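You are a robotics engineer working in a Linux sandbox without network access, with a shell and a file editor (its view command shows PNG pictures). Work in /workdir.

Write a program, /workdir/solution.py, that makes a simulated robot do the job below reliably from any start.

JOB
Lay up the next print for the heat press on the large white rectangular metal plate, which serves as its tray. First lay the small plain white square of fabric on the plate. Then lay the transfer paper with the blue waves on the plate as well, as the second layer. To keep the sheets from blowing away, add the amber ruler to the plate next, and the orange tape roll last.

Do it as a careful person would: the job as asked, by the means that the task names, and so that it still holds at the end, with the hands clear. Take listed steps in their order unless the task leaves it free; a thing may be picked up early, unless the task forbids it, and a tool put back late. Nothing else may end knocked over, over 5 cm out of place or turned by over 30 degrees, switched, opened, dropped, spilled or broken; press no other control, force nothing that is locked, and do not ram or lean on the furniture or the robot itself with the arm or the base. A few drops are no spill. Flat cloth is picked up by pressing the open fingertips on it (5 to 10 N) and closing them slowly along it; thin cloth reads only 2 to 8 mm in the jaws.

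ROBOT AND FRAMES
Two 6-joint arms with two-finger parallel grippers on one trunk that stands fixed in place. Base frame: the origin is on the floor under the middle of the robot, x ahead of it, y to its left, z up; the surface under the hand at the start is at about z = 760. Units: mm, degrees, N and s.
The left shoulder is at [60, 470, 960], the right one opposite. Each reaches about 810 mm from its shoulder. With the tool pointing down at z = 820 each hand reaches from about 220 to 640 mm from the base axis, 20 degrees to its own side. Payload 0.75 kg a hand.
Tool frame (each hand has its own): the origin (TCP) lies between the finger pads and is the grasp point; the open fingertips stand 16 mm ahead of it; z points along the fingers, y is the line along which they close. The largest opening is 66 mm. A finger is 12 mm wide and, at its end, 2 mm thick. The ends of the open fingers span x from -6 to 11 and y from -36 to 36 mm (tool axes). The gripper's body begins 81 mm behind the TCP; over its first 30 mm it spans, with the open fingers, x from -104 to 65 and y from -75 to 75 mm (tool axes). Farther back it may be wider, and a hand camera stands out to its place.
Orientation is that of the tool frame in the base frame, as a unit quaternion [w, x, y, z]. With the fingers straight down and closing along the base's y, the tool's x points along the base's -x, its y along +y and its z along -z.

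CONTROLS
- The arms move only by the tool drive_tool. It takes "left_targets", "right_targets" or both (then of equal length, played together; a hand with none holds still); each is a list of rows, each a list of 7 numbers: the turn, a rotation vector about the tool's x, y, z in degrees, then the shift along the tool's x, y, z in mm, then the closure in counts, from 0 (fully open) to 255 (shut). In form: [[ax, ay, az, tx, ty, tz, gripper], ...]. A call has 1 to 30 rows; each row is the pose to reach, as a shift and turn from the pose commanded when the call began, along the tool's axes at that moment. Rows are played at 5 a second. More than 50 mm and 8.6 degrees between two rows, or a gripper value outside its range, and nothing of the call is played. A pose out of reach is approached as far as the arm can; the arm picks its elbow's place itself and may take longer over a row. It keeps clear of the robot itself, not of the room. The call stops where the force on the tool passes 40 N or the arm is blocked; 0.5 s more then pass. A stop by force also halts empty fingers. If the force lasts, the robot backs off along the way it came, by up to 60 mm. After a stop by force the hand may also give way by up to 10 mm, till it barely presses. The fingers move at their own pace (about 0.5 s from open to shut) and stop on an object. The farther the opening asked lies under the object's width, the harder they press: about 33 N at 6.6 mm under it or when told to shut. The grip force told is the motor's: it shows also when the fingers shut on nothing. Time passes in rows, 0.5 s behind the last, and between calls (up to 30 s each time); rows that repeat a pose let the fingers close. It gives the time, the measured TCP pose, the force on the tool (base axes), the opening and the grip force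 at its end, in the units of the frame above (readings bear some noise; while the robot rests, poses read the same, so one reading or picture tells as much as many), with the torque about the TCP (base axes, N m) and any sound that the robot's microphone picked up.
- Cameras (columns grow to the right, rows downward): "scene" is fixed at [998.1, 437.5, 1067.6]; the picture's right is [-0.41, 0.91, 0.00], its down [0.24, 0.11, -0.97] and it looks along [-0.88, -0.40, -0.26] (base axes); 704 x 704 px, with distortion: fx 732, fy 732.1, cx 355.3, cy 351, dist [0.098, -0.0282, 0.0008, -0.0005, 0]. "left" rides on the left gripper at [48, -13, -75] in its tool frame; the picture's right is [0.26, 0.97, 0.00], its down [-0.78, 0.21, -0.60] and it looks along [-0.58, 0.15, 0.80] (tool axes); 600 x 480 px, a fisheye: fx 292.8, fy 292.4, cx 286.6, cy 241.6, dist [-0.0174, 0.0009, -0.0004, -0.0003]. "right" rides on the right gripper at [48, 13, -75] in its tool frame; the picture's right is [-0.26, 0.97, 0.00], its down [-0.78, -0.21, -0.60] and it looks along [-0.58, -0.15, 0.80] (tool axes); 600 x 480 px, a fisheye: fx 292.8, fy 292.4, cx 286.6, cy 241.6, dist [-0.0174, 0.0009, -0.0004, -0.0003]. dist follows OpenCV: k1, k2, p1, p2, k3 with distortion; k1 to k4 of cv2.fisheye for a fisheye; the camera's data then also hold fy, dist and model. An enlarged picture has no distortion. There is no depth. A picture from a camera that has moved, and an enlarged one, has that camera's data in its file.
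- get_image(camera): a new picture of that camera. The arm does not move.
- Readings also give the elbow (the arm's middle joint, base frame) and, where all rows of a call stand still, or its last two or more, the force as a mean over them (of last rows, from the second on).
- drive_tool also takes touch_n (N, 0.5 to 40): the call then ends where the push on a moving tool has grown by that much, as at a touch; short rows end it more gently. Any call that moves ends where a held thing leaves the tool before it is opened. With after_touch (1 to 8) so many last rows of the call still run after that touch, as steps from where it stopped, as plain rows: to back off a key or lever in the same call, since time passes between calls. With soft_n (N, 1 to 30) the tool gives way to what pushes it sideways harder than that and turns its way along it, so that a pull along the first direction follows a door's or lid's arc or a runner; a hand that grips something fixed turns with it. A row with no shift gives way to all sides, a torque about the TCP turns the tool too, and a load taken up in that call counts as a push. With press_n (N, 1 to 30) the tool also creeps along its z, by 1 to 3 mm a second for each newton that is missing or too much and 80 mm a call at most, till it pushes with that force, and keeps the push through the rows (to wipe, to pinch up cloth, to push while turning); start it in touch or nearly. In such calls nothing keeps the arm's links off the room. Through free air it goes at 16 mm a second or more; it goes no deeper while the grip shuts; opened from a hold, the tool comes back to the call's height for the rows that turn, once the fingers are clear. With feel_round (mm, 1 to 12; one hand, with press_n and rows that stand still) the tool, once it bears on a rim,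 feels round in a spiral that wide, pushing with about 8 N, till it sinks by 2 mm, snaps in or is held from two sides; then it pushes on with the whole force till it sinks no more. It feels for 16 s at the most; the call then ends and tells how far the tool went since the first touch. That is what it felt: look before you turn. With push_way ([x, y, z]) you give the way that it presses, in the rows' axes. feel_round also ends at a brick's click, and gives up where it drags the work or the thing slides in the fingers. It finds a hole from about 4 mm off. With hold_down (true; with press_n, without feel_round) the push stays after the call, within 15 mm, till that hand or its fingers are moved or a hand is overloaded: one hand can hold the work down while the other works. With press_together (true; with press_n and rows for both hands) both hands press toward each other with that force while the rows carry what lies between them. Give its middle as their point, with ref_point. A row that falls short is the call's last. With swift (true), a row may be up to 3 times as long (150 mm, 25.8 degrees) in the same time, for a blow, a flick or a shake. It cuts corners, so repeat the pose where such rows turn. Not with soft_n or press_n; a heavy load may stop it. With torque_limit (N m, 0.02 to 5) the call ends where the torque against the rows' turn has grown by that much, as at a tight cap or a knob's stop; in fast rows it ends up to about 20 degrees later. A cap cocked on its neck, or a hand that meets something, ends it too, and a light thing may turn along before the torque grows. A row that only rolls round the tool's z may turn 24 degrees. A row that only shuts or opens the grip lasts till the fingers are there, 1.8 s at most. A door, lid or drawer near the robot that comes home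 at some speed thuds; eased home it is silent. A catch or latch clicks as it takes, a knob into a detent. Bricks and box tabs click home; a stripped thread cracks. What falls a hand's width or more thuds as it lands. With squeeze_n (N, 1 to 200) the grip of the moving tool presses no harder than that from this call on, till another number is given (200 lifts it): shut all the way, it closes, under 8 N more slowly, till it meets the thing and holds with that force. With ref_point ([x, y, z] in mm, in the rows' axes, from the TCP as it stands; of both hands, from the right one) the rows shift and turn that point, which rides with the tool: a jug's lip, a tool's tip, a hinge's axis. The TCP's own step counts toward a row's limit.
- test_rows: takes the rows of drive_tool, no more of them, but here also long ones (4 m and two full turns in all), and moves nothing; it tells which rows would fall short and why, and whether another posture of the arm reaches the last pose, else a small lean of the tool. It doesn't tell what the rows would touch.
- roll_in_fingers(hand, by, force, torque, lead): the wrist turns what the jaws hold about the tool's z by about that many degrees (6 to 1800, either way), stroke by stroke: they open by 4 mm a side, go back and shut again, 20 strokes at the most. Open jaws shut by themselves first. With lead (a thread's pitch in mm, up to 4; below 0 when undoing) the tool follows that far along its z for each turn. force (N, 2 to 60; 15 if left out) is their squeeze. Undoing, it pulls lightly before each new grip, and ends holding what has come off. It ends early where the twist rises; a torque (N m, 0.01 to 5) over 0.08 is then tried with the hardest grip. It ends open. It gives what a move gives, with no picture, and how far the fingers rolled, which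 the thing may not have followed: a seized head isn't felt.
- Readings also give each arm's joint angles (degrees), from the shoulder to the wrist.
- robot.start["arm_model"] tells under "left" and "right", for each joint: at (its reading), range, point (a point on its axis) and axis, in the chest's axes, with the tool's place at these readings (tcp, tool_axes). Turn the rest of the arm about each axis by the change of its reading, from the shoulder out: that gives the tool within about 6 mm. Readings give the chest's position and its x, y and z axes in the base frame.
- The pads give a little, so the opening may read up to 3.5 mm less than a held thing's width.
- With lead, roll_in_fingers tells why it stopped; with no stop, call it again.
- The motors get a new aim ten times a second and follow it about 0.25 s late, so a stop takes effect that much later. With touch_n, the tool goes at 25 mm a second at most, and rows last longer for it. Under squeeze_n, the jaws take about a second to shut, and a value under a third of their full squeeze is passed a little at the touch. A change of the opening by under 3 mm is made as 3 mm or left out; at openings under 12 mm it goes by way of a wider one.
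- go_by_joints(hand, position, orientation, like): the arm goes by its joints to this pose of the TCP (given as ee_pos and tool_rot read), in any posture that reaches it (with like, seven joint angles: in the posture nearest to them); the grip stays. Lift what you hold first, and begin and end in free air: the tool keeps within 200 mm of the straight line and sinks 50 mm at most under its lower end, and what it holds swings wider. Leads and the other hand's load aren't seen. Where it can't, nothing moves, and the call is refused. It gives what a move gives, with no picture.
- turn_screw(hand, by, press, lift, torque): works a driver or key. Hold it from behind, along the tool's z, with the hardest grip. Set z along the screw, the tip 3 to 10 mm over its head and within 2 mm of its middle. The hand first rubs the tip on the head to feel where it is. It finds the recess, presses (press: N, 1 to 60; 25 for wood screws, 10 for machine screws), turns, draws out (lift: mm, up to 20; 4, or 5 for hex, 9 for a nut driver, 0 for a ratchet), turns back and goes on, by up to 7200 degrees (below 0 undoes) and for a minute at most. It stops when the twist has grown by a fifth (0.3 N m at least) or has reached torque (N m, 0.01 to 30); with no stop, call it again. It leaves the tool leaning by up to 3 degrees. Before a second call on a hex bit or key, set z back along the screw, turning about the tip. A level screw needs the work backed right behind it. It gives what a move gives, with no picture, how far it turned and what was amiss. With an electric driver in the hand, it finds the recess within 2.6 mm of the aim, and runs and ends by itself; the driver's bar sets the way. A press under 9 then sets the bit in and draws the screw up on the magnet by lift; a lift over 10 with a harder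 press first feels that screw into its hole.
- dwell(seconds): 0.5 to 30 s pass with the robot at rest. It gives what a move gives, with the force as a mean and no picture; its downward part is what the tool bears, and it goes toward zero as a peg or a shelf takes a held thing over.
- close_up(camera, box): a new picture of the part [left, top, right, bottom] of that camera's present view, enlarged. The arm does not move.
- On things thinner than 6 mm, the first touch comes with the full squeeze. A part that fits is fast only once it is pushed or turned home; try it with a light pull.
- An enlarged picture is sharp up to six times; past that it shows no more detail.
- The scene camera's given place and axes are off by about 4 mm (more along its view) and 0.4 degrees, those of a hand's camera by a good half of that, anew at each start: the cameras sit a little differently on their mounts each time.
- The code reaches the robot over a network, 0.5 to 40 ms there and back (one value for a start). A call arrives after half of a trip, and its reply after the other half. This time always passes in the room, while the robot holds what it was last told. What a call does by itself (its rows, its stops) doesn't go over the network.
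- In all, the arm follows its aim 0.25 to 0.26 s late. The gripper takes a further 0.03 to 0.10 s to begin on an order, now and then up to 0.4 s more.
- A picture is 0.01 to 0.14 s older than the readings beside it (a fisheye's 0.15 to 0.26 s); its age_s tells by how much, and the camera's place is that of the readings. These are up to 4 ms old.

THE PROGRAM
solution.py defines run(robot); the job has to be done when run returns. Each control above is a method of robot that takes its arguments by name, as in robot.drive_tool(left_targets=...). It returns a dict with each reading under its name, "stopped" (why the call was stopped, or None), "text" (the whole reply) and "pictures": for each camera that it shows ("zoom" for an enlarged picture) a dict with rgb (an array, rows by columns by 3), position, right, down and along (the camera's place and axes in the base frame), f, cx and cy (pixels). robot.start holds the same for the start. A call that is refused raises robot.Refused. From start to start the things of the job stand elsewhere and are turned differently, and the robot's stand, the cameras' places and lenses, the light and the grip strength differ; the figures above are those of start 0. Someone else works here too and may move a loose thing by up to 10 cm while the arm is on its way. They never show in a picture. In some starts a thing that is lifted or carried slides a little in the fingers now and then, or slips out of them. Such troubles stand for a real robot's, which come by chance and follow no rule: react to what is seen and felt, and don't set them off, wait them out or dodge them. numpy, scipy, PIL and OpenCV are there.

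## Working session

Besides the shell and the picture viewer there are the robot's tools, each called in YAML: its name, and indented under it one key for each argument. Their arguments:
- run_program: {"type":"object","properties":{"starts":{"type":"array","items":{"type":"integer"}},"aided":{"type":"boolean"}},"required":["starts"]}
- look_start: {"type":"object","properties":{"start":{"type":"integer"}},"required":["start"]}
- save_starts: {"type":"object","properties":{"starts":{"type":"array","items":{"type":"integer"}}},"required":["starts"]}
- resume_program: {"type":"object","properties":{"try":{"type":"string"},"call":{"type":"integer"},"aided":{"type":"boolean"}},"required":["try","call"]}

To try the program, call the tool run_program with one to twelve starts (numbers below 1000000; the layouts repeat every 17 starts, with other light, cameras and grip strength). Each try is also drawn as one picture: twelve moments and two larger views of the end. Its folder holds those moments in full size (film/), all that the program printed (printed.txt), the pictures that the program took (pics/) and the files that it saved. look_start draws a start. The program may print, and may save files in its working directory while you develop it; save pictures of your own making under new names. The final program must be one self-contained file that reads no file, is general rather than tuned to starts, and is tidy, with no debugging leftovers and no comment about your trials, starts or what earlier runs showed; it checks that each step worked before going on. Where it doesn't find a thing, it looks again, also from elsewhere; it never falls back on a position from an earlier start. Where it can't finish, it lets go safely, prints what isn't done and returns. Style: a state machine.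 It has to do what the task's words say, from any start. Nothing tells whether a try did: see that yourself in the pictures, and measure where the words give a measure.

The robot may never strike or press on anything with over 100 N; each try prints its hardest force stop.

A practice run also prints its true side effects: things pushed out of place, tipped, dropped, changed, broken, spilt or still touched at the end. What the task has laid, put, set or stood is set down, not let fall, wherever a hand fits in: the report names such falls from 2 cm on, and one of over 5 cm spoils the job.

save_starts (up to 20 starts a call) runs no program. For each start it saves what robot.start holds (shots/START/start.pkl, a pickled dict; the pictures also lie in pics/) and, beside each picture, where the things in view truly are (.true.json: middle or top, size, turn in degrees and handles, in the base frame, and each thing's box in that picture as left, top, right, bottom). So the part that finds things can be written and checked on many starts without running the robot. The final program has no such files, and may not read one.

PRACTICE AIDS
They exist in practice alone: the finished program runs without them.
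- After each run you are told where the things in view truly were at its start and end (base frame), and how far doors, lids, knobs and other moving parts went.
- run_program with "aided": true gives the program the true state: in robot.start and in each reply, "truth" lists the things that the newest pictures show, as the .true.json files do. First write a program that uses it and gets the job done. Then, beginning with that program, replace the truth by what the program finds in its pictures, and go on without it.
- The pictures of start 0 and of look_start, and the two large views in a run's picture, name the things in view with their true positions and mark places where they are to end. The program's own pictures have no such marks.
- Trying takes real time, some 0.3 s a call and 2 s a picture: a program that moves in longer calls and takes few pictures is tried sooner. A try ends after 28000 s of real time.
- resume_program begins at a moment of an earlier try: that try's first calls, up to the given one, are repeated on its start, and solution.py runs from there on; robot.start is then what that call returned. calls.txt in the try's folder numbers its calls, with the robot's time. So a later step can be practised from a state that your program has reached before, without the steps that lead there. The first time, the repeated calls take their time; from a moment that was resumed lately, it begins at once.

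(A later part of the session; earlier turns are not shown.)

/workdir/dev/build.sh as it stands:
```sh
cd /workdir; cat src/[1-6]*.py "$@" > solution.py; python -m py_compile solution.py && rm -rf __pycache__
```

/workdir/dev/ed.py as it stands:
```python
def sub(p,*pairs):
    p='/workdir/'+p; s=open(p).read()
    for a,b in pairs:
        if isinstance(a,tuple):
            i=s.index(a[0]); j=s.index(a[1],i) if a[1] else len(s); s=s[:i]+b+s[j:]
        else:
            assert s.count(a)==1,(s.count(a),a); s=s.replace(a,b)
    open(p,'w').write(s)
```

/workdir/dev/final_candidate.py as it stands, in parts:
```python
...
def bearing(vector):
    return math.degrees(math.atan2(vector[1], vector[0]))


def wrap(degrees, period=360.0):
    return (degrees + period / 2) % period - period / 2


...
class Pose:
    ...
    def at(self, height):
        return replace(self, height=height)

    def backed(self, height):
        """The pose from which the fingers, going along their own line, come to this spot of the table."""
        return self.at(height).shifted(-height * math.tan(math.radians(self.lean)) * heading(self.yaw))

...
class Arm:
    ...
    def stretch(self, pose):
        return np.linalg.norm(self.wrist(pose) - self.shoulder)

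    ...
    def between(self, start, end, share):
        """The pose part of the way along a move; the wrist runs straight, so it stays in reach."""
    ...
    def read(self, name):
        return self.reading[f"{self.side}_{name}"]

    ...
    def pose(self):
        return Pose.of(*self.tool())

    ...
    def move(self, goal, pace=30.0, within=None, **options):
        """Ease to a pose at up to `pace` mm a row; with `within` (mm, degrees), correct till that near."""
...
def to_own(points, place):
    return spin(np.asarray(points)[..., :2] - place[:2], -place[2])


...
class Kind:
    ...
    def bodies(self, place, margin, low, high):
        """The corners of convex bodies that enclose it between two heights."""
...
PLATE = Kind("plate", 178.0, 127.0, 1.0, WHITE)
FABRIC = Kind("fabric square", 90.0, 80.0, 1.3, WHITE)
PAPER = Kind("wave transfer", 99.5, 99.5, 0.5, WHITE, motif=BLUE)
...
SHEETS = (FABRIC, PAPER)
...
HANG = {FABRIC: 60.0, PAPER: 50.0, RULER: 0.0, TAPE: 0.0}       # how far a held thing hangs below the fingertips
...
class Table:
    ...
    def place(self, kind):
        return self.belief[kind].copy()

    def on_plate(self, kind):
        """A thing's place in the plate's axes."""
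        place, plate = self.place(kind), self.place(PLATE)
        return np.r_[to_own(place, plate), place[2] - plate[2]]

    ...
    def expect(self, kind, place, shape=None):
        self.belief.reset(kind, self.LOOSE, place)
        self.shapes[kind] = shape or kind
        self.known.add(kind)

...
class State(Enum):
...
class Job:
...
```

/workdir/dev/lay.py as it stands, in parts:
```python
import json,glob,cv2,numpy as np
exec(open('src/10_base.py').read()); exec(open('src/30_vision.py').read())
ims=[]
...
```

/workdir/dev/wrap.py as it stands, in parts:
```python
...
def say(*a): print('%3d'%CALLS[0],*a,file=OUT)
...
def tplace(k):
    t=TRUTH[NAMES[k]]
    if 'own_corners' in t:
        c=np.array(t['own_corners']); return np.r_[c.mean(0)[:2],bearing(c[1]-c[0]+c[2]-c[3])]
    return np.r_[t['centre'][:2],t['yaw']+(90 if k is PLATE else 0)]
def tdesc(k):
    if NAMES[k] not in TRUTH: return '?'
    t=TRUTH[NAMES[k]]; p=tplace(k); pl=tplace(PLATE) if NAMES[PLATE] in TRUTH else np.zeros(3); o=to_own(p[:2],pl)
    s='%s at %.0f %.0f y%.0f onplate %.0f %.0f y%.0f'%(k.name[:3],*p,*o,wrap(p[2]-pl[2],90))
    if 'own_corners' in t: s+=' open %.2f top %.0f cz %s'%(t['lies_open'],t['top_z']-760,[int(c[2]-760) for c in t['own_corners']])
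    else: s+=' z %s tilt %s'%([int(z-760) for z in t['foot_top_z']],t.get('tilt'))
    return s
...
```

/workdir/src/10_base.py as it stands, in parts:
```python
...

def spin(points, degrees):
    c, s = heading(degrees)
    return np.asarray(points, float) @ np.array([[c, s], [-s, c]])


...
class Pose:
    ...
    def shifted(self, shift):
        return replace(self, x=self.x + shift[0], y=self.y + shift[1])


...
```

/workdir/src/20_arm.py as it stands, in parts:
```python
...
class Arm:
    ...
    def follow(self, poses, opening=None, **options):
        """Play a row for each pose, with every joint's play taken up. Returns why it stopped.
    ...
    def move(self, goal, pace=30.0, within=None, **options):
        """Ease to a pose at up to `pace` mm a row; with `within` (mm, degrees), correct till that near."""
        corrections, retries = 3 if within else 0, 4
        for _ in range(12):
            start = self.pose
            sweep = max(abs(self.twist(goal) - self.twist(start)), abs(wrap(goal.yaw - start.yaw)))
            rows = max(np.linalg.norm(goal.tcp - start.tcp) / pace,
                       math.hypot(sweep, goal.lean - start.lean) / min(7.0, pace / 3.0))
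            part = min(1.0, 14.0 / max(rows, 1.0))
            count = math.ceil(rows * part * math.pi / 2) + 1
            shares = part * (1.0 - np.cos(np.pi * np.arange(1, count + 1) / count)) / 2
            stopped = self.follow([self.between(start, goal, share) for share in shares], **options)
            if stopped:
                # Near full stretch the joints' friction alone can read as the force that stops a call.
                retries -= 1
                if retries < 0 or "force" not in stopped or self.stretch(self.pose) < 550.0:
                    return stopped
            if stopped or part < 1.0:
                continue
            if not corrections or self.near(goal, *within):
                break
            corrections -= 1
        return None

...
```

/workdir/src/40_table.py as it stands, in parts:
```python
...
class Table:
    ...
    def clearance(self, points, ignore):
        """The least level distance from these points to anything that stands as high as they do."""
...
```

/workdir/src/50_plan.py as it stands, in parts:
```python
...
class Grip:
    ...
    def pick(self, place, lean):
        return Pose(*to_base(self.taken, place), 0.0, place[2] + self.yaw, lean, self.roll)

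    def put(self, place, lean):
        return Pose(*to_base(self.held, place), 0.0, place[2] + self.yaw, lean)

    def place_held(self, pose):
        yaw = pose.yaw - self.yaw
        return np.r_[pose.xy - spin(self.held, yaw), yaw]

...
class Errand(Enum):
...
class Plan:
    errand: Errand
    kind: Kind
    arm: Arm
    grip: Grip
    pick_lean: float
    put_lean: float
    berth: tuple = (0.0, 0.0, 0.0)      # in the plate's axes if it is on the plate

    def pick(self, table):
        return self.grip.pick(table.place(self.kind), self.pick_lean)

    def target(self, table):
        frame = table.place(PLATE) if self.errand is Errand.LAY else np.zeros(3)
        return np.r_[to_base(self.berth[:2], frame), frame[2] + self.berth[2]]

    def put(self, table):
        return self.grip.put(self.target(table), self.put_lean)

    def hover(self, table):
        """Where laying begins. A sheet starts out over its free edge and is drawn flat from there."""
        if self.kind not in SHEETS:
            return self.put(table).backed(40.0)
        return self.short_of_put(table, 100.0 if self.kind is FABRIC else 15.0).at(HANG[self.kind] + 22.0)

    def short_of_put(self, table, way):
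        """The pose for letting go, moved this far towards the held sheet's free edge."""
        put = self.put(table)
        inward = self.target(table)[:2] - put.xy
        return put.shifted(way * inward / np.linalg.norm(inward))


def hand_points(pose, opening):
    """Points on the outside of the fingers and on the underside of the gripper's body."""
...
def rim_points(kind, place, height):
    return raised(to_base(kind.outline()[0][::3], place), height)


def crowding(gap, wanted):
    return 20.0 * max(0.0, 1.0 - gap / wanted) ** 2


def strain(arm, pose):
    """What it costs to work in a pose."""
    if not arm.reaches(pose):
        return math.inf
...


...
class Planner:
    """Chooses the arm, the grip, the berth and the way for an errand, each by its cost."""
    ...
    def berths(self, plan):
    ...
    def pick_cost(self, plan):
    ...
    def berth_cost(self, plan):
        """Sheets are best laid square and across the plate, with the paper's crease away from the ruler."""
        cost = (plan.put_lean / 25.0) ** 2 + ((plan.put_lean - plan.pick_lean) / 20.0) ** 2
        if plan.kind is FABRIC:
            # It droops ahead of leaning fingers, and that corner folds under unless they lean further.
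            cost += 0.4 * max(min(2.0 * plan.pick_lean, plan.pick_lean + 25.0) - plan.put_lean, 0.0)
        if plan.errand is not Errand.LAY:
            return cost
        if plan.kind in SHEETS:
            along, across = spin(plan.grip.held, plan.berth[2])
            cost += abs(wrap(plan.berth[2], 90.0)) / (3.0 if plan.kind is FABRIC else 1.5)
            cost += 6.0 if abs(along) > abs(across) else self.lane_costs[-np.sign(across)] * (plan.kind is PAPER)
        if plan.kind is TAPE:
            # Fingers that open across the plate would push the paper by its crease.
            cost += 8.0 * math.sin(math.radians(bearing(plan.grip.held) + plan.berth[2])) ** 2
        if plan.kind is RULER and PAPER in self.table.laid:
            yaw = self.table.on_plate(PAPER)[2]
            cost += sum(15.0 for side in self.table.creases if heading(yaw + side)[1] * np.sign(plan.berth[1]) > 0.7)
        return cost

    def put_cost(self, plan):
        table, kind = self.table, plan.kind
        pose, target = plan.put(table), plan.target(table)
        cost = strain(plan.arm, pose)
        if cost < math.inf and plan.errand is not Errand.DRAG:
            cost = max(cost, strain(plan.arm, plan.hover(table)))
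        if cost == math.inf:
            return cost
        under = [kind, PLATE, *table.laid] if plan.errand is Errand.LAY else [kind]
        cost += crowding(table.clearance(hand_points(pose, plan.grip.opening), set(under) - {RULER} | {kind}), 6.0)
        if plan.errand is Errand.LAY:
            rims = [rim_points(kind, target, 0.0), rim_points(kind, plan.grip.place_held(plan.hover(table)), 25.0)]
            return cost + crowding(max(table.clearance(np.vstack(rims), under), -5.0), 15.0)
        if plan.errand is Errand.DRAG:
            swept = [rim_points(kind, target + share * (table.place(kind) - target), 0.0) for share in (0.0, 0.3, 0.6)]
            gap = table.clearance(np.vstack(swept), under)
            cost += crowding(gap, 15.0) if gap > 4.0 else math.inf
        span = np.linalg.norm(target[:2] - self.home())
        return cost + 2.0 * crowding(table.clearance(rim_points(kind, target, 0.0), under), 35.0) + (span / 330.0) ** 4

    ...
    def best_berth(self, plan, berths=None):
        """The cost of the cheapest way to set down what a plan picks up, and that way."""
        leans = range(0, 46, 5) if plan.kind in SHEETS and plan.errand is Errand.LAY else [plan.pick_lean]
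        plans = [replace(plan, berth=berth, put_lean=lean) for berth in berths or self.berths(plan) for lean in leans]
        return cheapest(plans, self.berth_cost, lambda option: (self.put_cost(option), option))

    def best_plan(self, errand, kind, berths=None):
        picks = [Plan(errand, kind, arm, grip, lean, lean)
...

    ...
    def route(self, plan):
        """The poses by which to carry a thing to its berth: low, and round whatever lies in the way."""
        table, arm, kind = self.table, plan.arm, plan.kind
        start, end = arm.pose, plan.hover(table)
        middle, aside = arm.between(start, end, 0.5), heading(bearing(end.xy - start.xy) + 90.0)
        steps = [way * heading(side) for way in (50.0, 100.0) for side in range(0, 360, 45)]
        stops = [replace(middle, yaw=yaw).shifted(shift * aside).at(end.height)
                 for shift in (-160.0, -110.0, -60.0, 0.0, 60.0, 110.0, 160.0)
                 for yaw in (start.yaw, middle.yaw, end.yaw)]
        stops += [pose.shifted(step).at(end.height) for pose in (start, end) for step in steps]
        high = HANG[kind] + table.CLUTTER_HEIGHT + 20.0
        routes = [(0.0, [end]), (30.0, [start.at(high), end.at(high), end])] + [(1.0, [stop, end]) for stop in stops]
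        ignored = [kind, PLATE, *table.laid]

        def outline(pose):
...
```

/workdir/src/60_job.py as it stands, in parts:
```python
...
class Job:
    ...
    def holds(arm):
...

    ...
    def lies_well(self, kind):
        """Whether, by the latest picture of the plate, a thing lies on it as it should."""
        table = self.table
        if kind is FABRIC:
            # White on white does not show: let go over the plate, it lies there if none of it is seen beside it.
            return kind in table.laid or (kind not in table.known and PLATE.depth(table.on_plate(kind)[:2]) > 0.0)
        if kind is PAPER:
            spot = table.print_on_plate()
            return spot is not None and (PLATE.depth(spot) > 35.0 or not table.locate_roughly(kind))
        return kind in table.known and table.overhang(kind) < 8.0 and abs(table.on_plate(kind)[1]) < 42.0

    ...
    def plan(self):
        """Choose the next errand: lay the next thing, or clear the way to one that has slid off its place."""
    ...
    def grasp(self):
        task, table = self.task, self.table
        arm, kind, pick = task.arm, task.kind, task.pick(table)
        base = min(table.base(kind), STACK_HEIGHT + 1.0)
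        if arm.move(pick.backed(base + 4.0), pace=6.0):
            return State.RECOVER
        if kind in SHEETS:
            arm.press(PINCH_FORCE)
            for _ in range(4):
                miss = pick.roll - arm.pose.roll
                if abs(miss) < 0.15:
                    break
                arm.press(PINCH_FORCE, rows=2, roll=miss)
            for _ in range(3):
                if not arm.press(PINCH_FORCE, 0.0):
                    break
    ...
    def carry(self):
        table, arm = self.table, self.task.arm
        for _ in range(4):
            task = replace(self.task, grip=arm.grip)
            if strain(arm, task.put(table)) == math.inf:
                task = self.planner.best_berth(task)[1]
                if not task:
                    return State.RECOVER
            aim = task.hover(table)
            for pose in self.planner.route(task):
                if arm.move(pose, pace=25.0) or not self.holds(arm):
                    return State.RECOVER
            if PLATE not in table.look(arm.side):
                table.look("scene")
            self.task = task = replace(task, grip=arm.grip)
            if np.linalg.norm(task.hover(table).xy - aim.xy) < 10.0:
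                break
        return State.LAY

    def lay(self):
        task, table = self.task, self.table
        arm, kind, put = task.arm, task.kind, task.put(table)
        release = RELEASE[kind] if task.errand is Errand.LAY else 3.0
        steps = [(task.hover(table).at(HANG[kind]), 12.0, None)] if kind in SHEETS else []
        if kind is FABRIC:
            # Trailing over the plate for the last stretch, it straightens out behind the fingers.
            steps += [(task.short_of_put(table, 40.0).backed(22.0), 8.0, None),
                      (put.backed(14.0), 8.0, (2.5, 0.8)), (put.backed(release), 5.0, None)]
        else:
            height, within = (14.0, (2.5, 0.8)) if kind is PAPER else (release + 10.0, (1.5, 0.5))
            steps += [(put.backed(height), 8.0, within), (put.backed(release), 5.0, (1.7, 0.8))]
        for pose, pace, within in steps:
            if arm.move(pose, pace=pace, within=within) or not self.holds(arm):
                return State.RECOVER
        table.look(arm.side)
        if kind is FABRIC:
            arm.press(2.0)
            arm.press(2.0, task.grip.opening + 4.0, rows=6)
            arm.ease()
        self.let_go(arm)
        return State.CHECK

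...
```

View /workdir/dev/m.png

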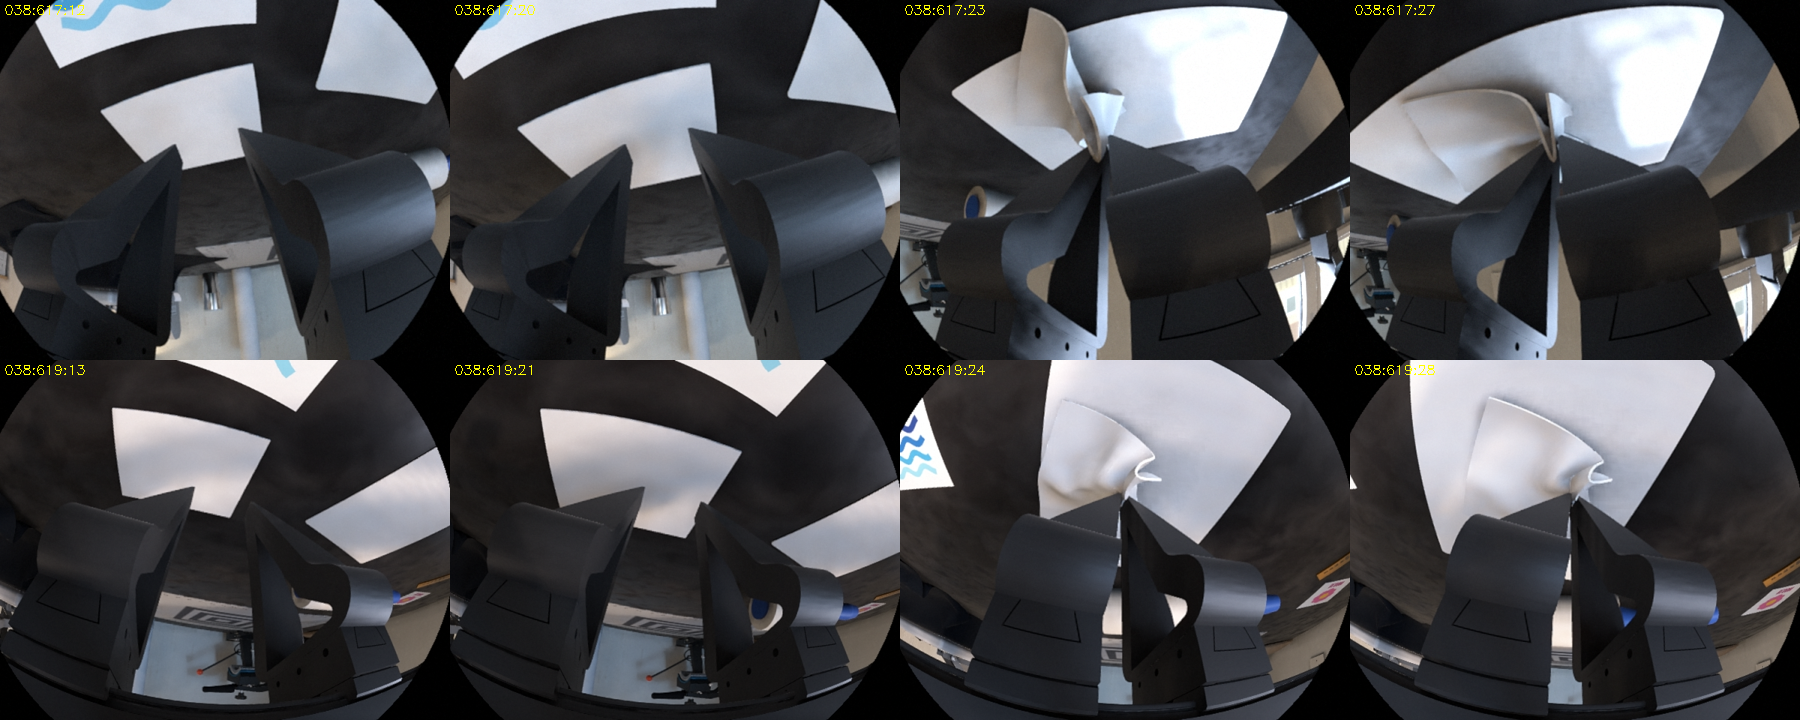

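```bash
cd /workdir; python - <<'E'
import sys; sys.path.insert(0,'dev')
from ed import sub
sub('src/50_plan.py',
('''    berth: tuple = (0.0, 0.0, 0.0)      # in the plate's axes if it is on the plate
''','''    berth: tuple = (0.0, 0.0, 0.0)      # in the plate's axes if it is on the plate
    trailed: bool = False               # only the pinched edge is lifted, and the rest slides flat behind it
'''),
('''        if self.kind not in SHEETS:
            return self.put(table).backed(40.0)
        return self.short_of_put(table, 100.0 if self.kind is FABRIC else 15.0).at(HANG[self.kind] + 22.0)
''','''        if self.kind not in SHEETS:
            return self.put(table).backed(40.0)
        if self.trailed:
            return self.trailing(table)
        return self.short_of_put(table, 100.0 if self.kind is FABRIC else 15.0).at(HANG[self.kind] + 22.0)

    def trailing(self, table):
        """Where the fabric's last stretch begins, on which it straightens out behind the fingers."""
        return self.short_of_put(table, 40.0).backed(21.0)
'''),
('''        if plan.kind is FABRIC:
            # It droops ahead of leaning fingers, and that corner folds under unless they lean further.
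            cost += 0.4 * max(min(2.0 * plan.pick_lean, plan.pick_lean + 25.0) - plan.put_lean, 0.0)
''','''        if plan.trailed:
            cost += self.trail_cost(plan)
        elif plan.kind is FABRIC:
            # Hanging, it droops ahead of leaning fingers, and that corner folds under unless they lean further.
            cost += 10.0 + 2.0 * plan.pick_lean
            cost += 0.4 * max(min(2.0 * plan.pick_lean, plan.pick_lean + 25.0) - plan.put_lean, 0.0)
'''),
('''    def put_cost(self, plan):
''','''    def trail_cost(self, plan):
        """The fabric stays flat if its pinched edge leads, and the hand turns and tips little on the way."""
        start, end = plan.pick(self.table), plan.put(self.table)
        course = bearing(end.xy - start.xy) - bearing(plan.grip.held) + plan.grip.yaw
        drift = sum(abs(wrap(course - pose.yaw) / 30.0) ** 3 for pose in (start, end))
        return drift + (wrap(end.yaw - start.yaw) / 18.0) ** 2 + ((end.lean - start.lean) / 12.0) ** 2

    def put_cost(self, plan):
'''),
('''        if plan.errand is Errand.LAY:
            rims = [''','''        if plan.trailed:
            start = plan.pick(table).at(plan.hover(table).height)
            poses = [plan.arm.between(start, plan.hover(table), share) for share in np.linspace(0.2, 0.8, 4)]
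            swept = np.vstack([rim_points(kind, plan.grip.place_held(pose), 0.0) for pose in poses]
                              + [hand_points(pose, 0.0) for pose in poses])
            cost += 0.4 * crowding(table.clearance(swept, under), 10.0)
            cost += 0.0 if table.clearance(swept, [*under, PAPER]) > 4.0 else math.inf
        if plan.errand is Errand.LAY:
            rims = ['''),
('''        plans = [replace(plan, berth=berth, put_lean=lean) for berth in berths or self.berths(plan) for lean in leans]
''','''        plans = [replace(plan, berth=berth, put_lean=lean, trailed=trailed)
                 for berth in berths or self.berths(plan) for lean in leans for trailed in {False, plan.kind is FABRIC}]
'''),
('''        start, end = arm.pose, plan.hover(table)
''','''        start, end = arm.pose, plan.hover(table)
        if plan.trailed:
            return [end]
'''))
sub('src/60_job.py',
('''        steps = [(task.hover(table).at(HANG[kind]), 12.0, None)] if kind in SHEETS else []
        if kind is FABRIC:
            # Trailing over the plate for the last stretch, it straightens out behind the fingers.
            steps += [(task.short_of_put(table, 40.0).backed(22.0), 8.0, None),
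                      (put.backed(14.0), 8.0, (2.5, 0.8)), (put.backed(release), 5.0, None)]
''','''        steps = [(task.hover(table).at(HANG[kind]), 12.0, None)] if kind in SHEETS and not task.trailed else []
        if kind is FABRIC:
            steps += [(task.trailing(table), 8.0, None), (put.backed(14.0), 8.0, (2.5, 0.8)),
                      (put.backed(release), 5.0, None)]
'''),
('''                if arm.move(pose, pace=25.0) or not self.holds(arm):''','''                if arm.move(pose, pace=15.0 if task.trailed else 25.0) or not self.holds(arm):'''))
sub('src/40_table.py',
('''        if kind is FABRIC:
            return replace(kind, width=30.0)''','''        if kind is FABRIC and lowest:
            return replace(kind, width=30.0)'''),
('''        if kind is PAPER:
            return kind.bodies(place, 12.0''','''        if kind in SHEETS:
            return kind.bodies(place, 12.0'''))
E
cat > dev/tf.py <<'E'
# offline fabric plans on the true layouts
exec(open('dev/tp.py').read().split("    o='%2d'")[0]+'''
    t0=time.time(); k=S.FABRIC; P=j.planner; p=P.plan(S.Errand.LAY,k,True); a,b=p.pick(tb),p.put(tb)
    course=S.bearing(b.xy-a.xy)-S.bearing(p.grip.held)+p.grip.yaw
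    print('%2d'%s,p.errand.name,p.arm.side[0],'trail' if p.trailed else 'HANG ','lean %d/%d st %d/%d skew %d turn %d drift %d/%d'%(p.pick_lean,p.put_lean,p.arm.stretch(a),p.arm.stretch(b),S.wrap(p.berth[2],90),S.wrap(b.yaw-a.yaw),S.wrap(course-a.yaw),S.wrap(course-b.yaw)),'cost %.1f %.1f %.1f'%(P.pick_cost(p),P.berth_cost(p),P.put_cost(p)),'%.1fs'%(time.time()-t0))
''')
E
sh dev/build.sh; python dev/tf.py
```

```text
 0 LAY r HANG  lean 0/45 st 489/508 skew 24 turn 34 drift -165/160 cost 0.2 26.3 2.2 2.5s
 1 LAY l trail lean 35/30 st 581/432 skew 0 turn 20 drift 26/6 cost 12.0 3.6 9.2 2.0s
 2 LAY r trail lean 30/45 st 509/568 skew 24 turn 20 drift -9/-29 cost 4.3 15.6 2.5 1.5s
 3 LAY l trail lean 30/25 st 571/328 skew 0 turn -14 drift -64/-50 cost 7.4 16.7 4.3 2.2s
 4 LAY r HANG  lean 0/10 st 517/542 skew 0 turn 28 drift 31/3 cost 0.2 10.4 0.0 2.3s
 5 LAY l trail lean 35/30 st 581/389 skew 0 turn -11 drift 28/40 cost 12.0 5.3 8.9 1.8s
 6 LAY r trail lean 20/25 st 547/557 skew 0 turn -21 drift -54/-32 cost 2.2 16.1 9.6 1.7s
 7 LAY l trail lean 25/20 st 570/380 skew 0 turn -19 drift 10/29 cost 6.3 3.1 8.8 2.0s
 8 LAY r trail lean 25/35 st 489/572 skew 12 turn 8 drift 1/-6 cost 3.1 7.1 3.4 1.4s
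 9 LAY r trail lean 25/35 st 490/571 skew 24 turn 11 drift -1/-12 cost 3.1 11.4 3.1 1.5s
10 LAY r trail lean 20/35 st 533/557 skew 24 turn 20 drift 16/-3 cost 2.0 13.5 2.0 1.3s
11 LAY r trail lean 25/35 st 450/565 skew 12 turn 7 drift 1/-5 cost 3.1 7.1 2.0 1.4s
12 LAY r trail lean 25/40 st 520/558 skew 12 turn 21 drift 8/-12 cost 3.1 10.2 0.8 1.3s
13 LAY l trail lean 25/20 st 570/382 skew 0 turn -17 drift 11/28 cost 6.3 2.8 8.8 2.4s
14 LAY r trail lean 25/35 st 450/572 skew 0 turn -3 drift -18/-14 cost 3.1 3.3 3.4 1.4s
15 LAY r HANG  lean 0/10 st 517/513 skew 0 turn 68 drift 40/-27 cost 0.2 10.4 0.0 4.5s
16 LAY r HANG  lean 0/15 st 527/494 skew 0 turn -4 drift -45/-40 cost 0.4 10.9 0.2 4.0s
```

```bash
cd /workdir; python - <<'E'
import sys; sys.path.insert(0,'dev')
from ed import sub
sub('src/50_plan.py',
('''            cost += 10.0 + 2.0 * plan.pick_lean
''','''            cost += 8.0 + 2.0 * plan.pick_lean + 0.6 * plan.put_lean
'''),
('''sum(abs(wrap(course - pose.yaw) / 30.0) ** 3 for''','''sum((wrap(course - pose.yaw) / 30.0) ** 4 for'''))
E
sh dev/build.sh; python dev/tf.py
cat > dev/bench.py <<'E'

# ---- bench: lay the fabric again and again
N_LAYS=3; B=dict(n=0,home=None,back=False,skew=0)
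_bc=Planner.berth_cost
Planner.berth_cost=lambda s,p: _bc(s,p)+(abs(wrap(p.berth[2]-B['skew'],90))-abs(wrap(p.berth[2],90)))/3*(p.kind is FABRIC)
_pl=Job.plan
def _plan(j):
    t=j.table; off=t.place(PLATE)[:2]-tplace(PLATE)[:2]; p=j.task
    if B['home'] is None: B['home']=t.on_plate(FABRIC)
    elif p:
        e=to_own(tplace(FABRIC)[:2]+off-p.target(t)[:2]+0,np.r_[0,0,p.target(t)[2]+bearing(p.grip.held)]); d=tdesc(FABRIC)
        say('RES','back' if B['back'] else 'fwd ',p.arm.side[0],'trail' if p.trailed else 'HANG ','%d/%d'%(p.pick_lean,p.put_lean),B['geo'],'err %d,%d y%d'%(*e,wrap(tplace(FABRIC)[2]-p.target(t)[2],90)),d[d.find('open'):d.find(' cz')],'pap %.0f'%np.linalg.norm(tplace(PAPER)[:2]-B['paper']))
    B['paper']=tplace(PAPER)[:2]; j.tries.clear()
    if j.sound>=1:
        B['n']+=1
        if B['n']>=N_LAYS: return State.DONE
        t.laid.clear(); j.sound=0; j.misses[FABRIC]=2; p=tplace(FABRIC); p[:2]+=off; t.expect(FABRIC,p)
        h=B['home']; B['back']=True; B['skew']=h[2]
        j.task=j.planner.best_plan(Errand.LAY,FABRIC,[(*h[:2],h[2]+k) for k in (0,90,180,270)])[1]; r=State.APPROACH
    else:
        if B['back']: j.misses.clear()
        B['back']=False; B['skew']=0; B['all']=B.get('all',0)+1
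        if B['all']>N_LAYS+3: return State.DONE
        r=_pl(j)
    p=j.task; a,b=p.pick(t),p.put(t); c=bearing(b.xy-a.xy)-bearing(p.grip.held)+p.grip.yaw
    B['geo']='turn %d drift %d/%d'%(wrap(b.yaw-a.yaw),wrap(c-a.yaw),wrap(c-b.yaw))
    return r
Job.plan=_plan
E
sh dev/build.sh dev/wrap.py dev/bench.py
```

```text
 0 LAY r trail lean 15/25 st 475/556 skew -24 turn 76 drift 23/-52 cost 1.3 43.9 1.0 3.2s
 1 LAY l trail lean 35/30 st 581/432 skew 0 turn 20 drift 26/6 cost 12.0 3.5 9.2 1.9s
 2 LAY r trail lean 30/45 st 509/568 skew 24 turn 20 drift -9/-29 cost 4.3 15.6 2.5 1.6s
 3 LAY l trail lean 35/30 st 582/281 skew 0 turn -14 drift 24/39 cost 12.0 11.8 8.8 2.1s
 4 LAY r HANG  lean 0/0 st 489/572 skew 0 turn -61 drift -65/-4 cost 0.4 8.0 3.3 2.2s
 5 LAY l trail lean 35/30 st 581/389 skew 0 turn -11 drift 28/40 cost 12.0 6.1 8.9 1.8s
 6 LAY r trail lean 30/30 st 549/540 skew 0 turn 68 drift 44/-23 cost 4.4 27.0 1.3 1.9s
 7 LAY l trail lean 25/20 st 570/380 skew 0 turn -19 drift 10/29 cost 6.3 3.1 8.8 2.3s
 8 LAY r trail lean 25/35 st 489/572 skew 12 turn 8 drift 1/-6 cost 3.1 7.1 3.4 1.8s
 9 LAY r trail lean 25/35 st 490/571 skew 24 turn 11 drift -1/-12 cost 3.1 11.3 3.1 1.9s
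10 LAY r trail lean 20/35 st 533/557 skew 24 turn 20 drift 16/-3 cost 2.0 13.4 2.0 1.5s
11 LAY r trail lean 25/35 st 450/565 skew 12 turn 7 drift 1/-5 cost 3.1 7.1 2.0 1.8s
12 LAY r trail lean 25/40 st 520/558 skew 12 turn 21 drift 8/-12 cost 3.1 10.1 0.8 1.4s
13 LAY l trail lean 25/20 st 570/382 skew 0 turn -17 drift 11/28 cost 6.3 2.7 8.8 2.1s
14 LAY r trail lean 25/35 st 450/572 skew 0 turn -3 drift -18/-14 cost 3.1 3.1 3.4 1.7s
15 LAY r HANG  lean 0/5 st 517/531 skew 0 turn 68 drift 40/-27 cost 0.2 11.1 1.4 3.3s
16 LAY r HANG  lean 0/10 st 555/509 skew 0 turn 85 drift 51/-33 cost 0.7 14.4 1.8 3.3s
```

```bash
cd /workdir; python - <<'E'
import sys; sys.path.insert(0,'dev')
from ed import sub
sub('src/50_plan.py',
('''    def short_of_put(self, table, way):
''','''    def trail(self, table, start, shares):
        """Poses along the fabric's way. It curves as the hand turns, so that the same edge keeps leading."""
        end = self.trailing(table)
        bulge = spin(end.xy - start.xy, -90.0) * math.radians(wrap(end.yaw - start.yaw)) / 2
        return [self.arm.between(start.at(end.height), end, share).shifted(share * (1.0 - share) * bulge)
                for share in shares]

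    def short_of_put(self, table, way):
'''),
(('''        start, end = plan.pick(self.table), plan.put(self.table)
        course''','''    def put_cost'''),'''        start, end = plan.pick(self.table), plan.trailing(self.table)
        swing = wrap(end.yaw - start.yaw)
        drift = wrap(bearing(end.xy - start.xy) - bearing(plan.grip.held) + plan.grip.yaw - start.yaw - swing / 2)
        return (drift / 28.0) ** 4 + (swing / 25.0) ** 2 + ((end.lean - start.lean) / 12.0) ** 2

'''),
('''            start = plan.pick(table).at(plan.hover(table).height)
            poses = [plan.arm.between(start, plan.hover(table), share) for share in np.linspace(0.2, 0.8, 4)]
''','''            poses = plan.trail(table, plan.pick(table), (0.2, 0.4, 0.6, 0.8))
            cost = max(cost, *(strain(plan.arm, pose) for pose in poses))
'''),
('''        if plan.trailed:
            return [end]
''',''))
sub('src/60_job.py',
('''            for pose in self.planner.route(task):
                if arm.move(pose, pace=15.0 if task.trailed else 25.0) or not self.holds(arm):
                    return State.RECOVER
''','''            if task.trailed:
                arm.follow(task.trail(table, arm.pose, easing(26)))
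            for pose in [aim] if task.trailed else self.planner.route(task):
                if arm.move(pose, pace=25.0) or not self.holds(arm):
                    return State.RECOVER
'''))
sub('src/10_base.py',
('''def spin(points, degrees):''','''def easing(count):
    """The shares of a way after each of so many steps, for a gentle start and stop."""
    return (1.0 - np.cos(np.pi * np.arange(1, count + 1) / count)) / 2


def spin(points, degrees):'''))
sub('src/20_arm.py',
('''            count = math.ceil(rows * part * math.pi / 2) + 1
            shares = part * (1.0 - np.cos(np.pi * np.arange(1, count + 1) / count)) / 2
''','''            shares = part * easing(math.ceil(rows * part * math.pi / 2) + 1)
'''))
E
sh dev/build.sh; python dev/tf.py; sh dev/build.sh dev/wrap.py dev/bench.py
```

```text
 0 LAY r trail lean 20/25 st 462/556 skew -24 turn 76 drift 23/-52 cost 2.1 24.8 1.0 4.5s
 1 LAY r trail lean 30/40 st 549/561 skew 24 turn 44 drift 29/-15 cost 4.4 14.6 1.3 2.6s
 2 LAY r trail lean 30/45 st 509/568 skew 24 turn 20 drift -9/-29 cost 4.3 14.3 2.5 1.9s
 3 LAY l trail lean 35/30 st 582/431 skew 0 turn 75 drift 31/-44 cost 12.0 10.7 2.3 2.9s
 4 LAY r trail lean 0/5 st 517/552 skew 12 turn 40 drift 33/-6 cost 0.2 6.9 0.4 2.7s
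 5 LAY r trail lean 30/35 st 549/544 skew -12 turn 66 drift 37/-28 cost 4.4 19.2 1.5 2.9s
 6 LAY r trail lean 30/35 st 549/525 skew 0 turn 68 drift 44/-23 cost 4.4 15.6 0.8 2.9s
 7 LAY l trail lean 25/20 st 570/380 skew 0 turn -19 drift 10/29 cost 6.3 2.7 8.9 3.9s
 8 LAY r trail lean 25/35 st 489/572 skew 12 turn 8 drift 1/-6 cost 3.1 7.0 3.4 2.8s
 9 LAY r trail lean 25/35 st 490/571 skew 24 turn 11 drift -1/-12 cost 3.1 11.1 3.1 2.6s
10 LAY r trail lean 25/35 st 520/557 skew 24 turn 20 drift 16/-3 cost 3.1 11.6 1.1 2.1s
11 LAY r trail lean 25/35 st 450/565 skew 12 turn 7 drift 1/-5 cost 3.1 7.0 2.0 2.5s
12 LAY r trail lean 25/40 st 520/558 skew 12 turn 21 drift 8/-12 cost 3.1 9.4 0.8 2.2s
13 LAY l trail lean 25/15 st 570/407 skew 24 turn 6 drift 13/7 cost 6.3 9.4 1.5 3.8s
14 LAY r trail lean 25/35 st 450/572 skew 0 turn -3 drift -18/-14 cost 3.1 3.0 3.4 2.3s
15 LAY r trail lean 5/5 st 503/531 skew 0 turn 68 drift 40/-27 cost 0.3 7.5 0.0 3.3s
16 LAY r trail lean 10/15 st 525/492 skew 0 turn 85 drift 51/-33 cost 0.6 12.2 0.2 3.4s
```

run_program:
  starts: [612,615,617,618,628,613]
  aided: true

```text
start 612: the program ran to its end; ended at 346 s after 162 calls; force stops 0; side effects: none; picture: runs/039_start612/film.png
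truly, at the start (base frame, mm): blank fabric patch middle [440.0, -140.0, 761.0], its own corners [[397.0, -98.0, 761.0], [403.0, -188.0, 761.0], [483.0, -182.0, 761.0], [477.0, -92.0, 761.0]], 100% lying open; blank photo plate middle [339.0, 118.0, 761.0], turned 104.0 degrees; wave transfer middle [320.0, -140.0, 760.0], its own corners [[275.0, -86.0, 760.0], [266.0, -185.0, 760.0], [365.0, -194.0, 760.0], [374.0, -95.0, 760.0]], 100% lying open; amber ruler middle [454.0, 289.0, 761.0], turned 92.0 degrees; heat tape roll middle [335.0, 309.0, 766.0], turned -4.0 degrees; flower transfer middle [570.0, 420.0, 760.0], its own corners [[515.0, 464.0, 760.0], [526.0, 365.0, 760.0], [625.0, 376.0, 760.0], [614.0, 475.0, 760.0]], 100% lying open; lint roller middle [523.0, 204.0, 786.0], turned -86.0 degrees; sticky roll middle [526.0, 150.0, 786.0], turned to 0.0 degrees (shut 0.0, open 360.0)
truly, at the end (base frame, mm): blank fabric patch middle [336.0, 121.0, 763.0], its own corners [[287.0, 87.0, 762.0], [376.0, 77.0, 762.0], [385.0, 155.0, 762.0], [296.0, 166.0, 762.0]], 100% lying open; blank photo plate middle [339.0, 118.0, 761.0], turned 104.0 degrees; wave transfer middle [320.0, -140.0, 760.0], its own corners [[275.0, -86.0, 760.0], [266.0, -185.0, 760.0], [365.0, -194.0, 760.0], [374.0, -95.0, 760.0]], 100% lying open; amber ruler middle [454.0, 289.0, 761.0], turned 92.0 degrees; heat tape roll middle [335.0, 309.0, 766.0], turned -4.0 degrees; sticky roll middle [526.0, 150.0, 786.0], turned to 0.0 degrees (shut 0.0, open 360.0); lint roller middle [523.0, 204.0, 786.0], turned -86.0 degrees; flower transfer middle [570.0, 420.0, 760.0], its own corners [[515.0, 464.0, 760.0], [526.0, 365.0, 760.0], [625.0, 376.0, 760.0], [614.0, 475.0, 760.0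]], 100% lying open
truly, parts that move: sticky roll turns from 0 (shut) to 360 (open) degrees: 0 at the start, 0 to 0 on the way, 0 at the end
Not done: wave transfer, ruler, tape roll

start 615: the program ran to its end; ended at 324 s after 158 calls; force stops 0; side effects: none; picture: runs/039_start615/film.png
truly, at the start (base frame, mm): blank fabric patch middle [490.0, -40.0, 761.0], its own corners [[447.0, 2.0, 761.0], [453.0, -88.0, 761.0], [533.0, -82.0, 761.0], [527.0, 8.0, 761.0]], 100% lying open; blank photo plate middle [346.0, 215.0, 761.0], turned -11.0 degrees; wave transfer middle [370.0, -40.0, 760.0], its own corners [[325.0, 14.0, 760.0], [316.0, -85.0, 760.0], [415.0, -94.0, 760.0], [424.0, 5.0, 760.0]], 100% lying open; amber ruler middle [438.0, 559.0, 761.0], turned -124.0 degrees; heat tape roll middle [332.0, 423.0, 766.0], turned -46.0 degrees; lint roller middle [573.0, 329.0, 786.0], turned -86.0 degrees; sticky roll middle [576.0, 275.0, 786.0], turned to 0.0 degrees (shut 0.0, open 360.0); flower transfer middle [620.0, 520.0, 760.0], its own corners [[565.0, 564.0, 760.0], [576.0, 465.0, 760.0], [675.0, 476.0, 760.0], [664.0, 575.0, 760.0]], 100% lying open
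truly, at the end (base frame, mm): blank fabric patch middle [341.0, 212.0, 762.0], its own corners [[291.0, 180.0, 762.0], [380.0, 167.0, 763.0], [391.0, 245.0, 762.0], [303.0, 258.0, 764.0]], 100% lying open; blank photo plate middle [346.0, 215.0, 761.0], turned -11.0 degrees; wave transfer middle [371.0, -35.0, 760.0], its own corners [[320.0, 14.0, 760.0], [322.0, -86.0, 760.0], [422.0, -84.0, 760.0], [420.0, 16.0, 760.0]], 100% lying open; amber ruler middle [438.0, 559.0, 761.0], turned -124.0 degrees; heat tape roll middle [332.0, 423.0, 766.0], turned -46.0 degrees; sticky roll middle [576.0, 275.0, 786.0], turned to 0.0 degrees (shut 0.0, open 360.0); lint roller middle [573.0, 329.0, 786.0], turned -86.0 degrees; flower transfer middle [620.0, 520.0, 760.0], its own corners [[565.0, 564.0, 760.0], [576.0, 465.0, 760.0], [675.0, 476.0, 760.0], [664.0, 575.0, 760.0]], 100% lying open
truly, parts that move: sticky roll turns from 0 (shut) to 360 (open) degrees: 0 at the start, 0 to 0 on the way, 0 at the end
Not done: wave transfer, ruler, tape roll

start 617: the program ran to its end; ended at 371 s after 176 calls; force stops 0; side effects: none; picture: runs/039_start617/film.png
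truly, at the start (base frame, mm): blank fabric patch middle [490.0, -40.0, 761.0], its own corners [[447.0, 2.0, 761.0], [453.0, -88.0, 761.0], [533.0, -82.0, 761.0], [527.0, 8.0, 761.0]], 100% lying open; blank photo plate middle [389.0, 114.0, 761.0], turned 82.0 degrees; wave transfer middle [370.0, -40.0, 760.0], its own corners [[325.0, 14.0, 760.0], [316.0, -86.0, 760.0], [415.0, -94.0, 760.0], [424.0, 5.0, 760.0]], 100% lying open; amber ruler middle [440.0, 492.0, 761.0], turned -42.0 degrees; heat tape roll middle [395.0, 283.0, 766.0], turned -12.0 degrees; lint roller middle [573.0, 247.0, 786.0], turned -86.0 degrees; sticky roll middle [576.0, 193.0, 786.0], turned to 0.0 degrees (shut 0.0, open 360.0); flower transfer middle [620.0, 520.0, 760.0], its own corners [[565.0, 564.0, 760.0], [576.0, 465.0, 760.0], [675.0, 475.0, 760.0], [665.0, 575.0, 760.0]], 100% lying open
truly, at the end (base frame, mm): blank fabric patch middle [385.0, 119.0, 762.0], its own corners [[332.0, 92.0, 762.0], [418.0, 68.0, 763.0], [439.0, 145.0, 762.0], [352.0, 168.0, 765.0]], 100% lying open; blank photo plate middle [389.0, 114.0, 761.0], turned 82.0 degrees; wave transfer middle [370.0, -40.0, 760.0], its own corners [[325.0, 14.0, 760.0], [316.0, -86.0, 760.0], [415.0, -94.0, 760.0], [424.0, 5.0, 760.0]], 100% lying open; amber ruler middle [440.0, 492.0, 761.0], turned -42.0 degrees; heat tape roll middle [395.0, 283.0, 766.0], turned -12.0 degrees; sticky roll middle [576.0, 193.0, 786.0], turned to 0.0 degrees (shut 0.0, open 360.0); lint roller middle [573.0, 247.0, 786.0], turned -86.0 degrees
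truly, parts that move: sticky roll turns from 0 (shut) to 360 (open) degrees: 0 at the start, 0 to 0 on the way, 0 at the end
Not done: wave transfer, ruler, tape roll

start 618: the program ran to its end; ended at 357 s after 169 calls; force stops 0; side effects: none; picture: runs/039_start618/film.png
truly, at the start (base frame, mm): blank fabric patch middle [490.0, -40.0, 761.0], its own corners [[447.0, 2.0, 761.0], [453.0, -88.0, 761.0], [533.0, -82.0, 761.0], [527.0, 8.0, 761.0]], 100% lying open; blank photo plate middle [367.0, 104.0, 761.0], turned 72.0 degrees; wave transfer middle [370.0, -40.0, 760.0], its own corners [[325.0, 14.0, 760.0], [316.0, -85.0, 760.0], [415.0, -94.0, 760.0], [424.0, 5.0, 760.0]], 100% lying open; amber ruler middle [498.0, 255.0, 761.0], turned -80.0 degrees; heat tape roll middle [351.0, 292.0, 766.0], turned 173.0 degrees; lint roller middle [616.0, 160.0, 786.0], turned -86.0 degrees; flower transfer middle [620.0, 520.0, 760.0], its own corners [[565.0, 564.0, 760.0], [576.0, 465.0, 760.0], [675.0, 476.0, 760.0], [664.0, 575.0, 760.0]], 100% lying open; sticky roll middle [619.0, 106.0, 786.0], turned to 0.0 degrees (shut 0.0, open 360.0)
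truly, at the end (base frame, mm): blank fabric patch middle [362.0, 107.0, 763.0], its own corners [[308.0, 82.0, 763.0], [393.0, 57.0, 764.0], [416.0, 133.0, 762.0], [330.0, 158.0, 762.0]], 100% lying open; blank photo plate middle [367.0, 104.0, 761.0], turned 72.0 degrees; wave transfer middle [370.0, -40.0, 760.0], its own corners [[325.0, 14.0, 760.0], [316.0, -85.0, 760.0], [415.0, -94.0, 760.0], [424.0, 5.0, 760.0]], 100% lying open; amber ruler middle [498.0, 255.0, 761.0], turned -80.0 degrees; heat tape roll middle [351.0, 292.0, 766.0], turned 173.0 degrees; sticky roll middle [619.0, 106.0, 786.0], turned to 0.0 degrees (shut 0.0, open 360.0); lint roller middle [616.0, 160.0, 786.0], turned -86.0 degrees
truly, parts that move: sticky roll turns from 0 (shut) to 360 (open) degrees: 0 at the start, 0 to 0 on the way, 0 at the end
Not done: wave transfer, ruler, tape roll

start 628: the program ran to its end; ended at 312 s after 157 calls; force stops 0; side effects: none; picture: runs/039_start628/film.png
truly, at the start (base frame, mm): blank fabric patch middle [490.0, -140.0, 761.0], its own corners [[447.0, -98.0, 761.0], [453.0, -188.0, 761.0], [533.0, -182.0, 761.0], [527.0, -92.0, 761.0]], 100% lying open; blank photo plate middle [297.0, 29.0, 761.0], turned 179.0 degrees; wave transfer middle [370.0, -140.0, 760.0], its own corners [[325.0, -86.0, 760.0], [316.0, -185.0, 760.0], [415.0, -194.0, 760.0], [424.0, -95.0, 760.0]], 100% lying open; amber ruler middle [497.0, 295.0, 761.0], turned -94.0 degrees; heat tape roll middle [371.0, 252.0, 766.0], turned -114.0 degrees; lint roller middle [573.0, 116.0, 786.0], turned -86.0 degrees; flower transfer middle [620.0, 420.0, 760.0], its own corners [[565.0, 464.0, 760.0], [576.0, 365.0, 760.0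], [675.0, 376.0, 760.0], [664.0, 475.0, 760.0]], 100% lying open; sticky roll middle [576.0, 62.0, 786.0], turned to 0.0 degrees (shut 0.0, open 360.0)
truly, at the end (base frame, mm): blank fabric patch middle [295.0, 32.0, 762.0], its own corners [[251.0, -8.0, 762.0], [341.0, -6.0, 762.0], [339.0, 73.0, 762.0], [251.0, 71.0, 762.0]], 100% lying open; blank photo plate middle [297.0, 29.0, 761.0], turned 179.0 degrees; wave transfer middle [370.0, -140.0, 760.0], its own corners [[325.0, -86.0, 760.0], [316.0, -185.0, 760.0], [415.0, -194.0, 760.0], [424.0, -95.0, 760.0]], 100% lying open; amber ruler middle [497.0, 295.0, 761.0], turned -94.0 degrees; heat tape roll middle [371.0, 252.0, 766.0], turned -114.0 degrees; sticky roll middle [576.0, 62.0, 786.0], turned to 0.0 degrees (shut 0.0, open 360.0); lint roller middle [573.0, 116.0, 786.0], turned -86.0 degrees; flower transfer middle [620.0, 420.0, 760.0], its own corners [[565.0, 464.0, 760.0], [576.0, 365.0, 760.0], [675.0, 376.0, 760.0], [664.0, 475.0, 760.0]], 100% lying open
truly, parts that move: sticky roll turns from 0 (shut) to 360 (open) degrees: 0 at the start, 0 to 0 on the way, 0 at the end
Not done: wave transfer, ruler, tape roll

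start 613: the program ran to its end; ended at 338 s after 158 calls; force stops 0; side effects: none; picture: runs/039_start613/film.png
truly, at the start (base frame, mm): blank fabric patch middle [490.0, -40.0, 761.0], its own corners [[447.0, 2.0, 761.0], [453.0, -88.0, 761.0], [533.0, -82.0, 761.0], [527.0, 8.0, 761.0]], 100% lying open; blank photo plate middle [401.0, 129.0, 761.0], turned 114.0 degrees; wave transfer middle [370.0, -40.0, 760.0], its own corners [[325.0, 14.0, 760.0], [316.0, -86.0, 760.0], [415.0, -94.0, 760.0], [424.0, 5.0, 760.0]], 100% lying open; amber ruler middle [435.0, 509.0, 761.0], turned -166.0 degrees; heat tape roll middle [356.0, 376.0, 766.0], turned -86.0 degrees; lint roller middle [573.0, 322.0, 786.0], turned -86.0 degrees; sticky roll middle [576.0, 268.0, 786.0], turned to 0.0 degrees (shut 0.0, open 360.0); flower transfer middle [620.0, 520.0, 760.0], its own corners [[565.0, 564.0, 760.0], [576.0, 465.0, 760.0], [675.0, 475.0, 760.0], [665.0, 575.0, 760.0]], 100% lying open
truly, at the end (base frame, mm): blank fabric patch middle [401.0, 132.0, 763.0], its own corners [[341.0, 131.0, 762.0], [408.0, 73.0, 762.0], [460.0, 133.0, 762.0], [392.0, 191.0, 762.0]], 100% lying open; blank photo plate middle [401.0, 129.0, 761.0], turned 114.0 degrees; wave transfer middle [370.0, -40.0, 760.0], its own corners [[325.0, 14.0, 760.0], [316.0, -86.0, 760.0], [415.0, -94.0, 760.0], [424.0, 5.0, 760.0]], 100% lying open; amber ruler middle [435.0, 509.0, 761.0], turned -166.0 degrees; heat tape roll middle [356.0, 376.0, 766.0], turned -86.0 degrees; sticky roll middle [576.0, 268.0, 786.0], turned to 0.0 degrees (shut 0.0, open 360.0); lint roller middle [573.0, 322.0, 786.0], turned -86.0 degrees
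truly, parts that move: sticky roll turns from 0 (shut) to 360 (open) degrees: 0 at the start, 0 to 0 on the way, 0 at the end
Not done: wave transfer, ruler, tape roll
```

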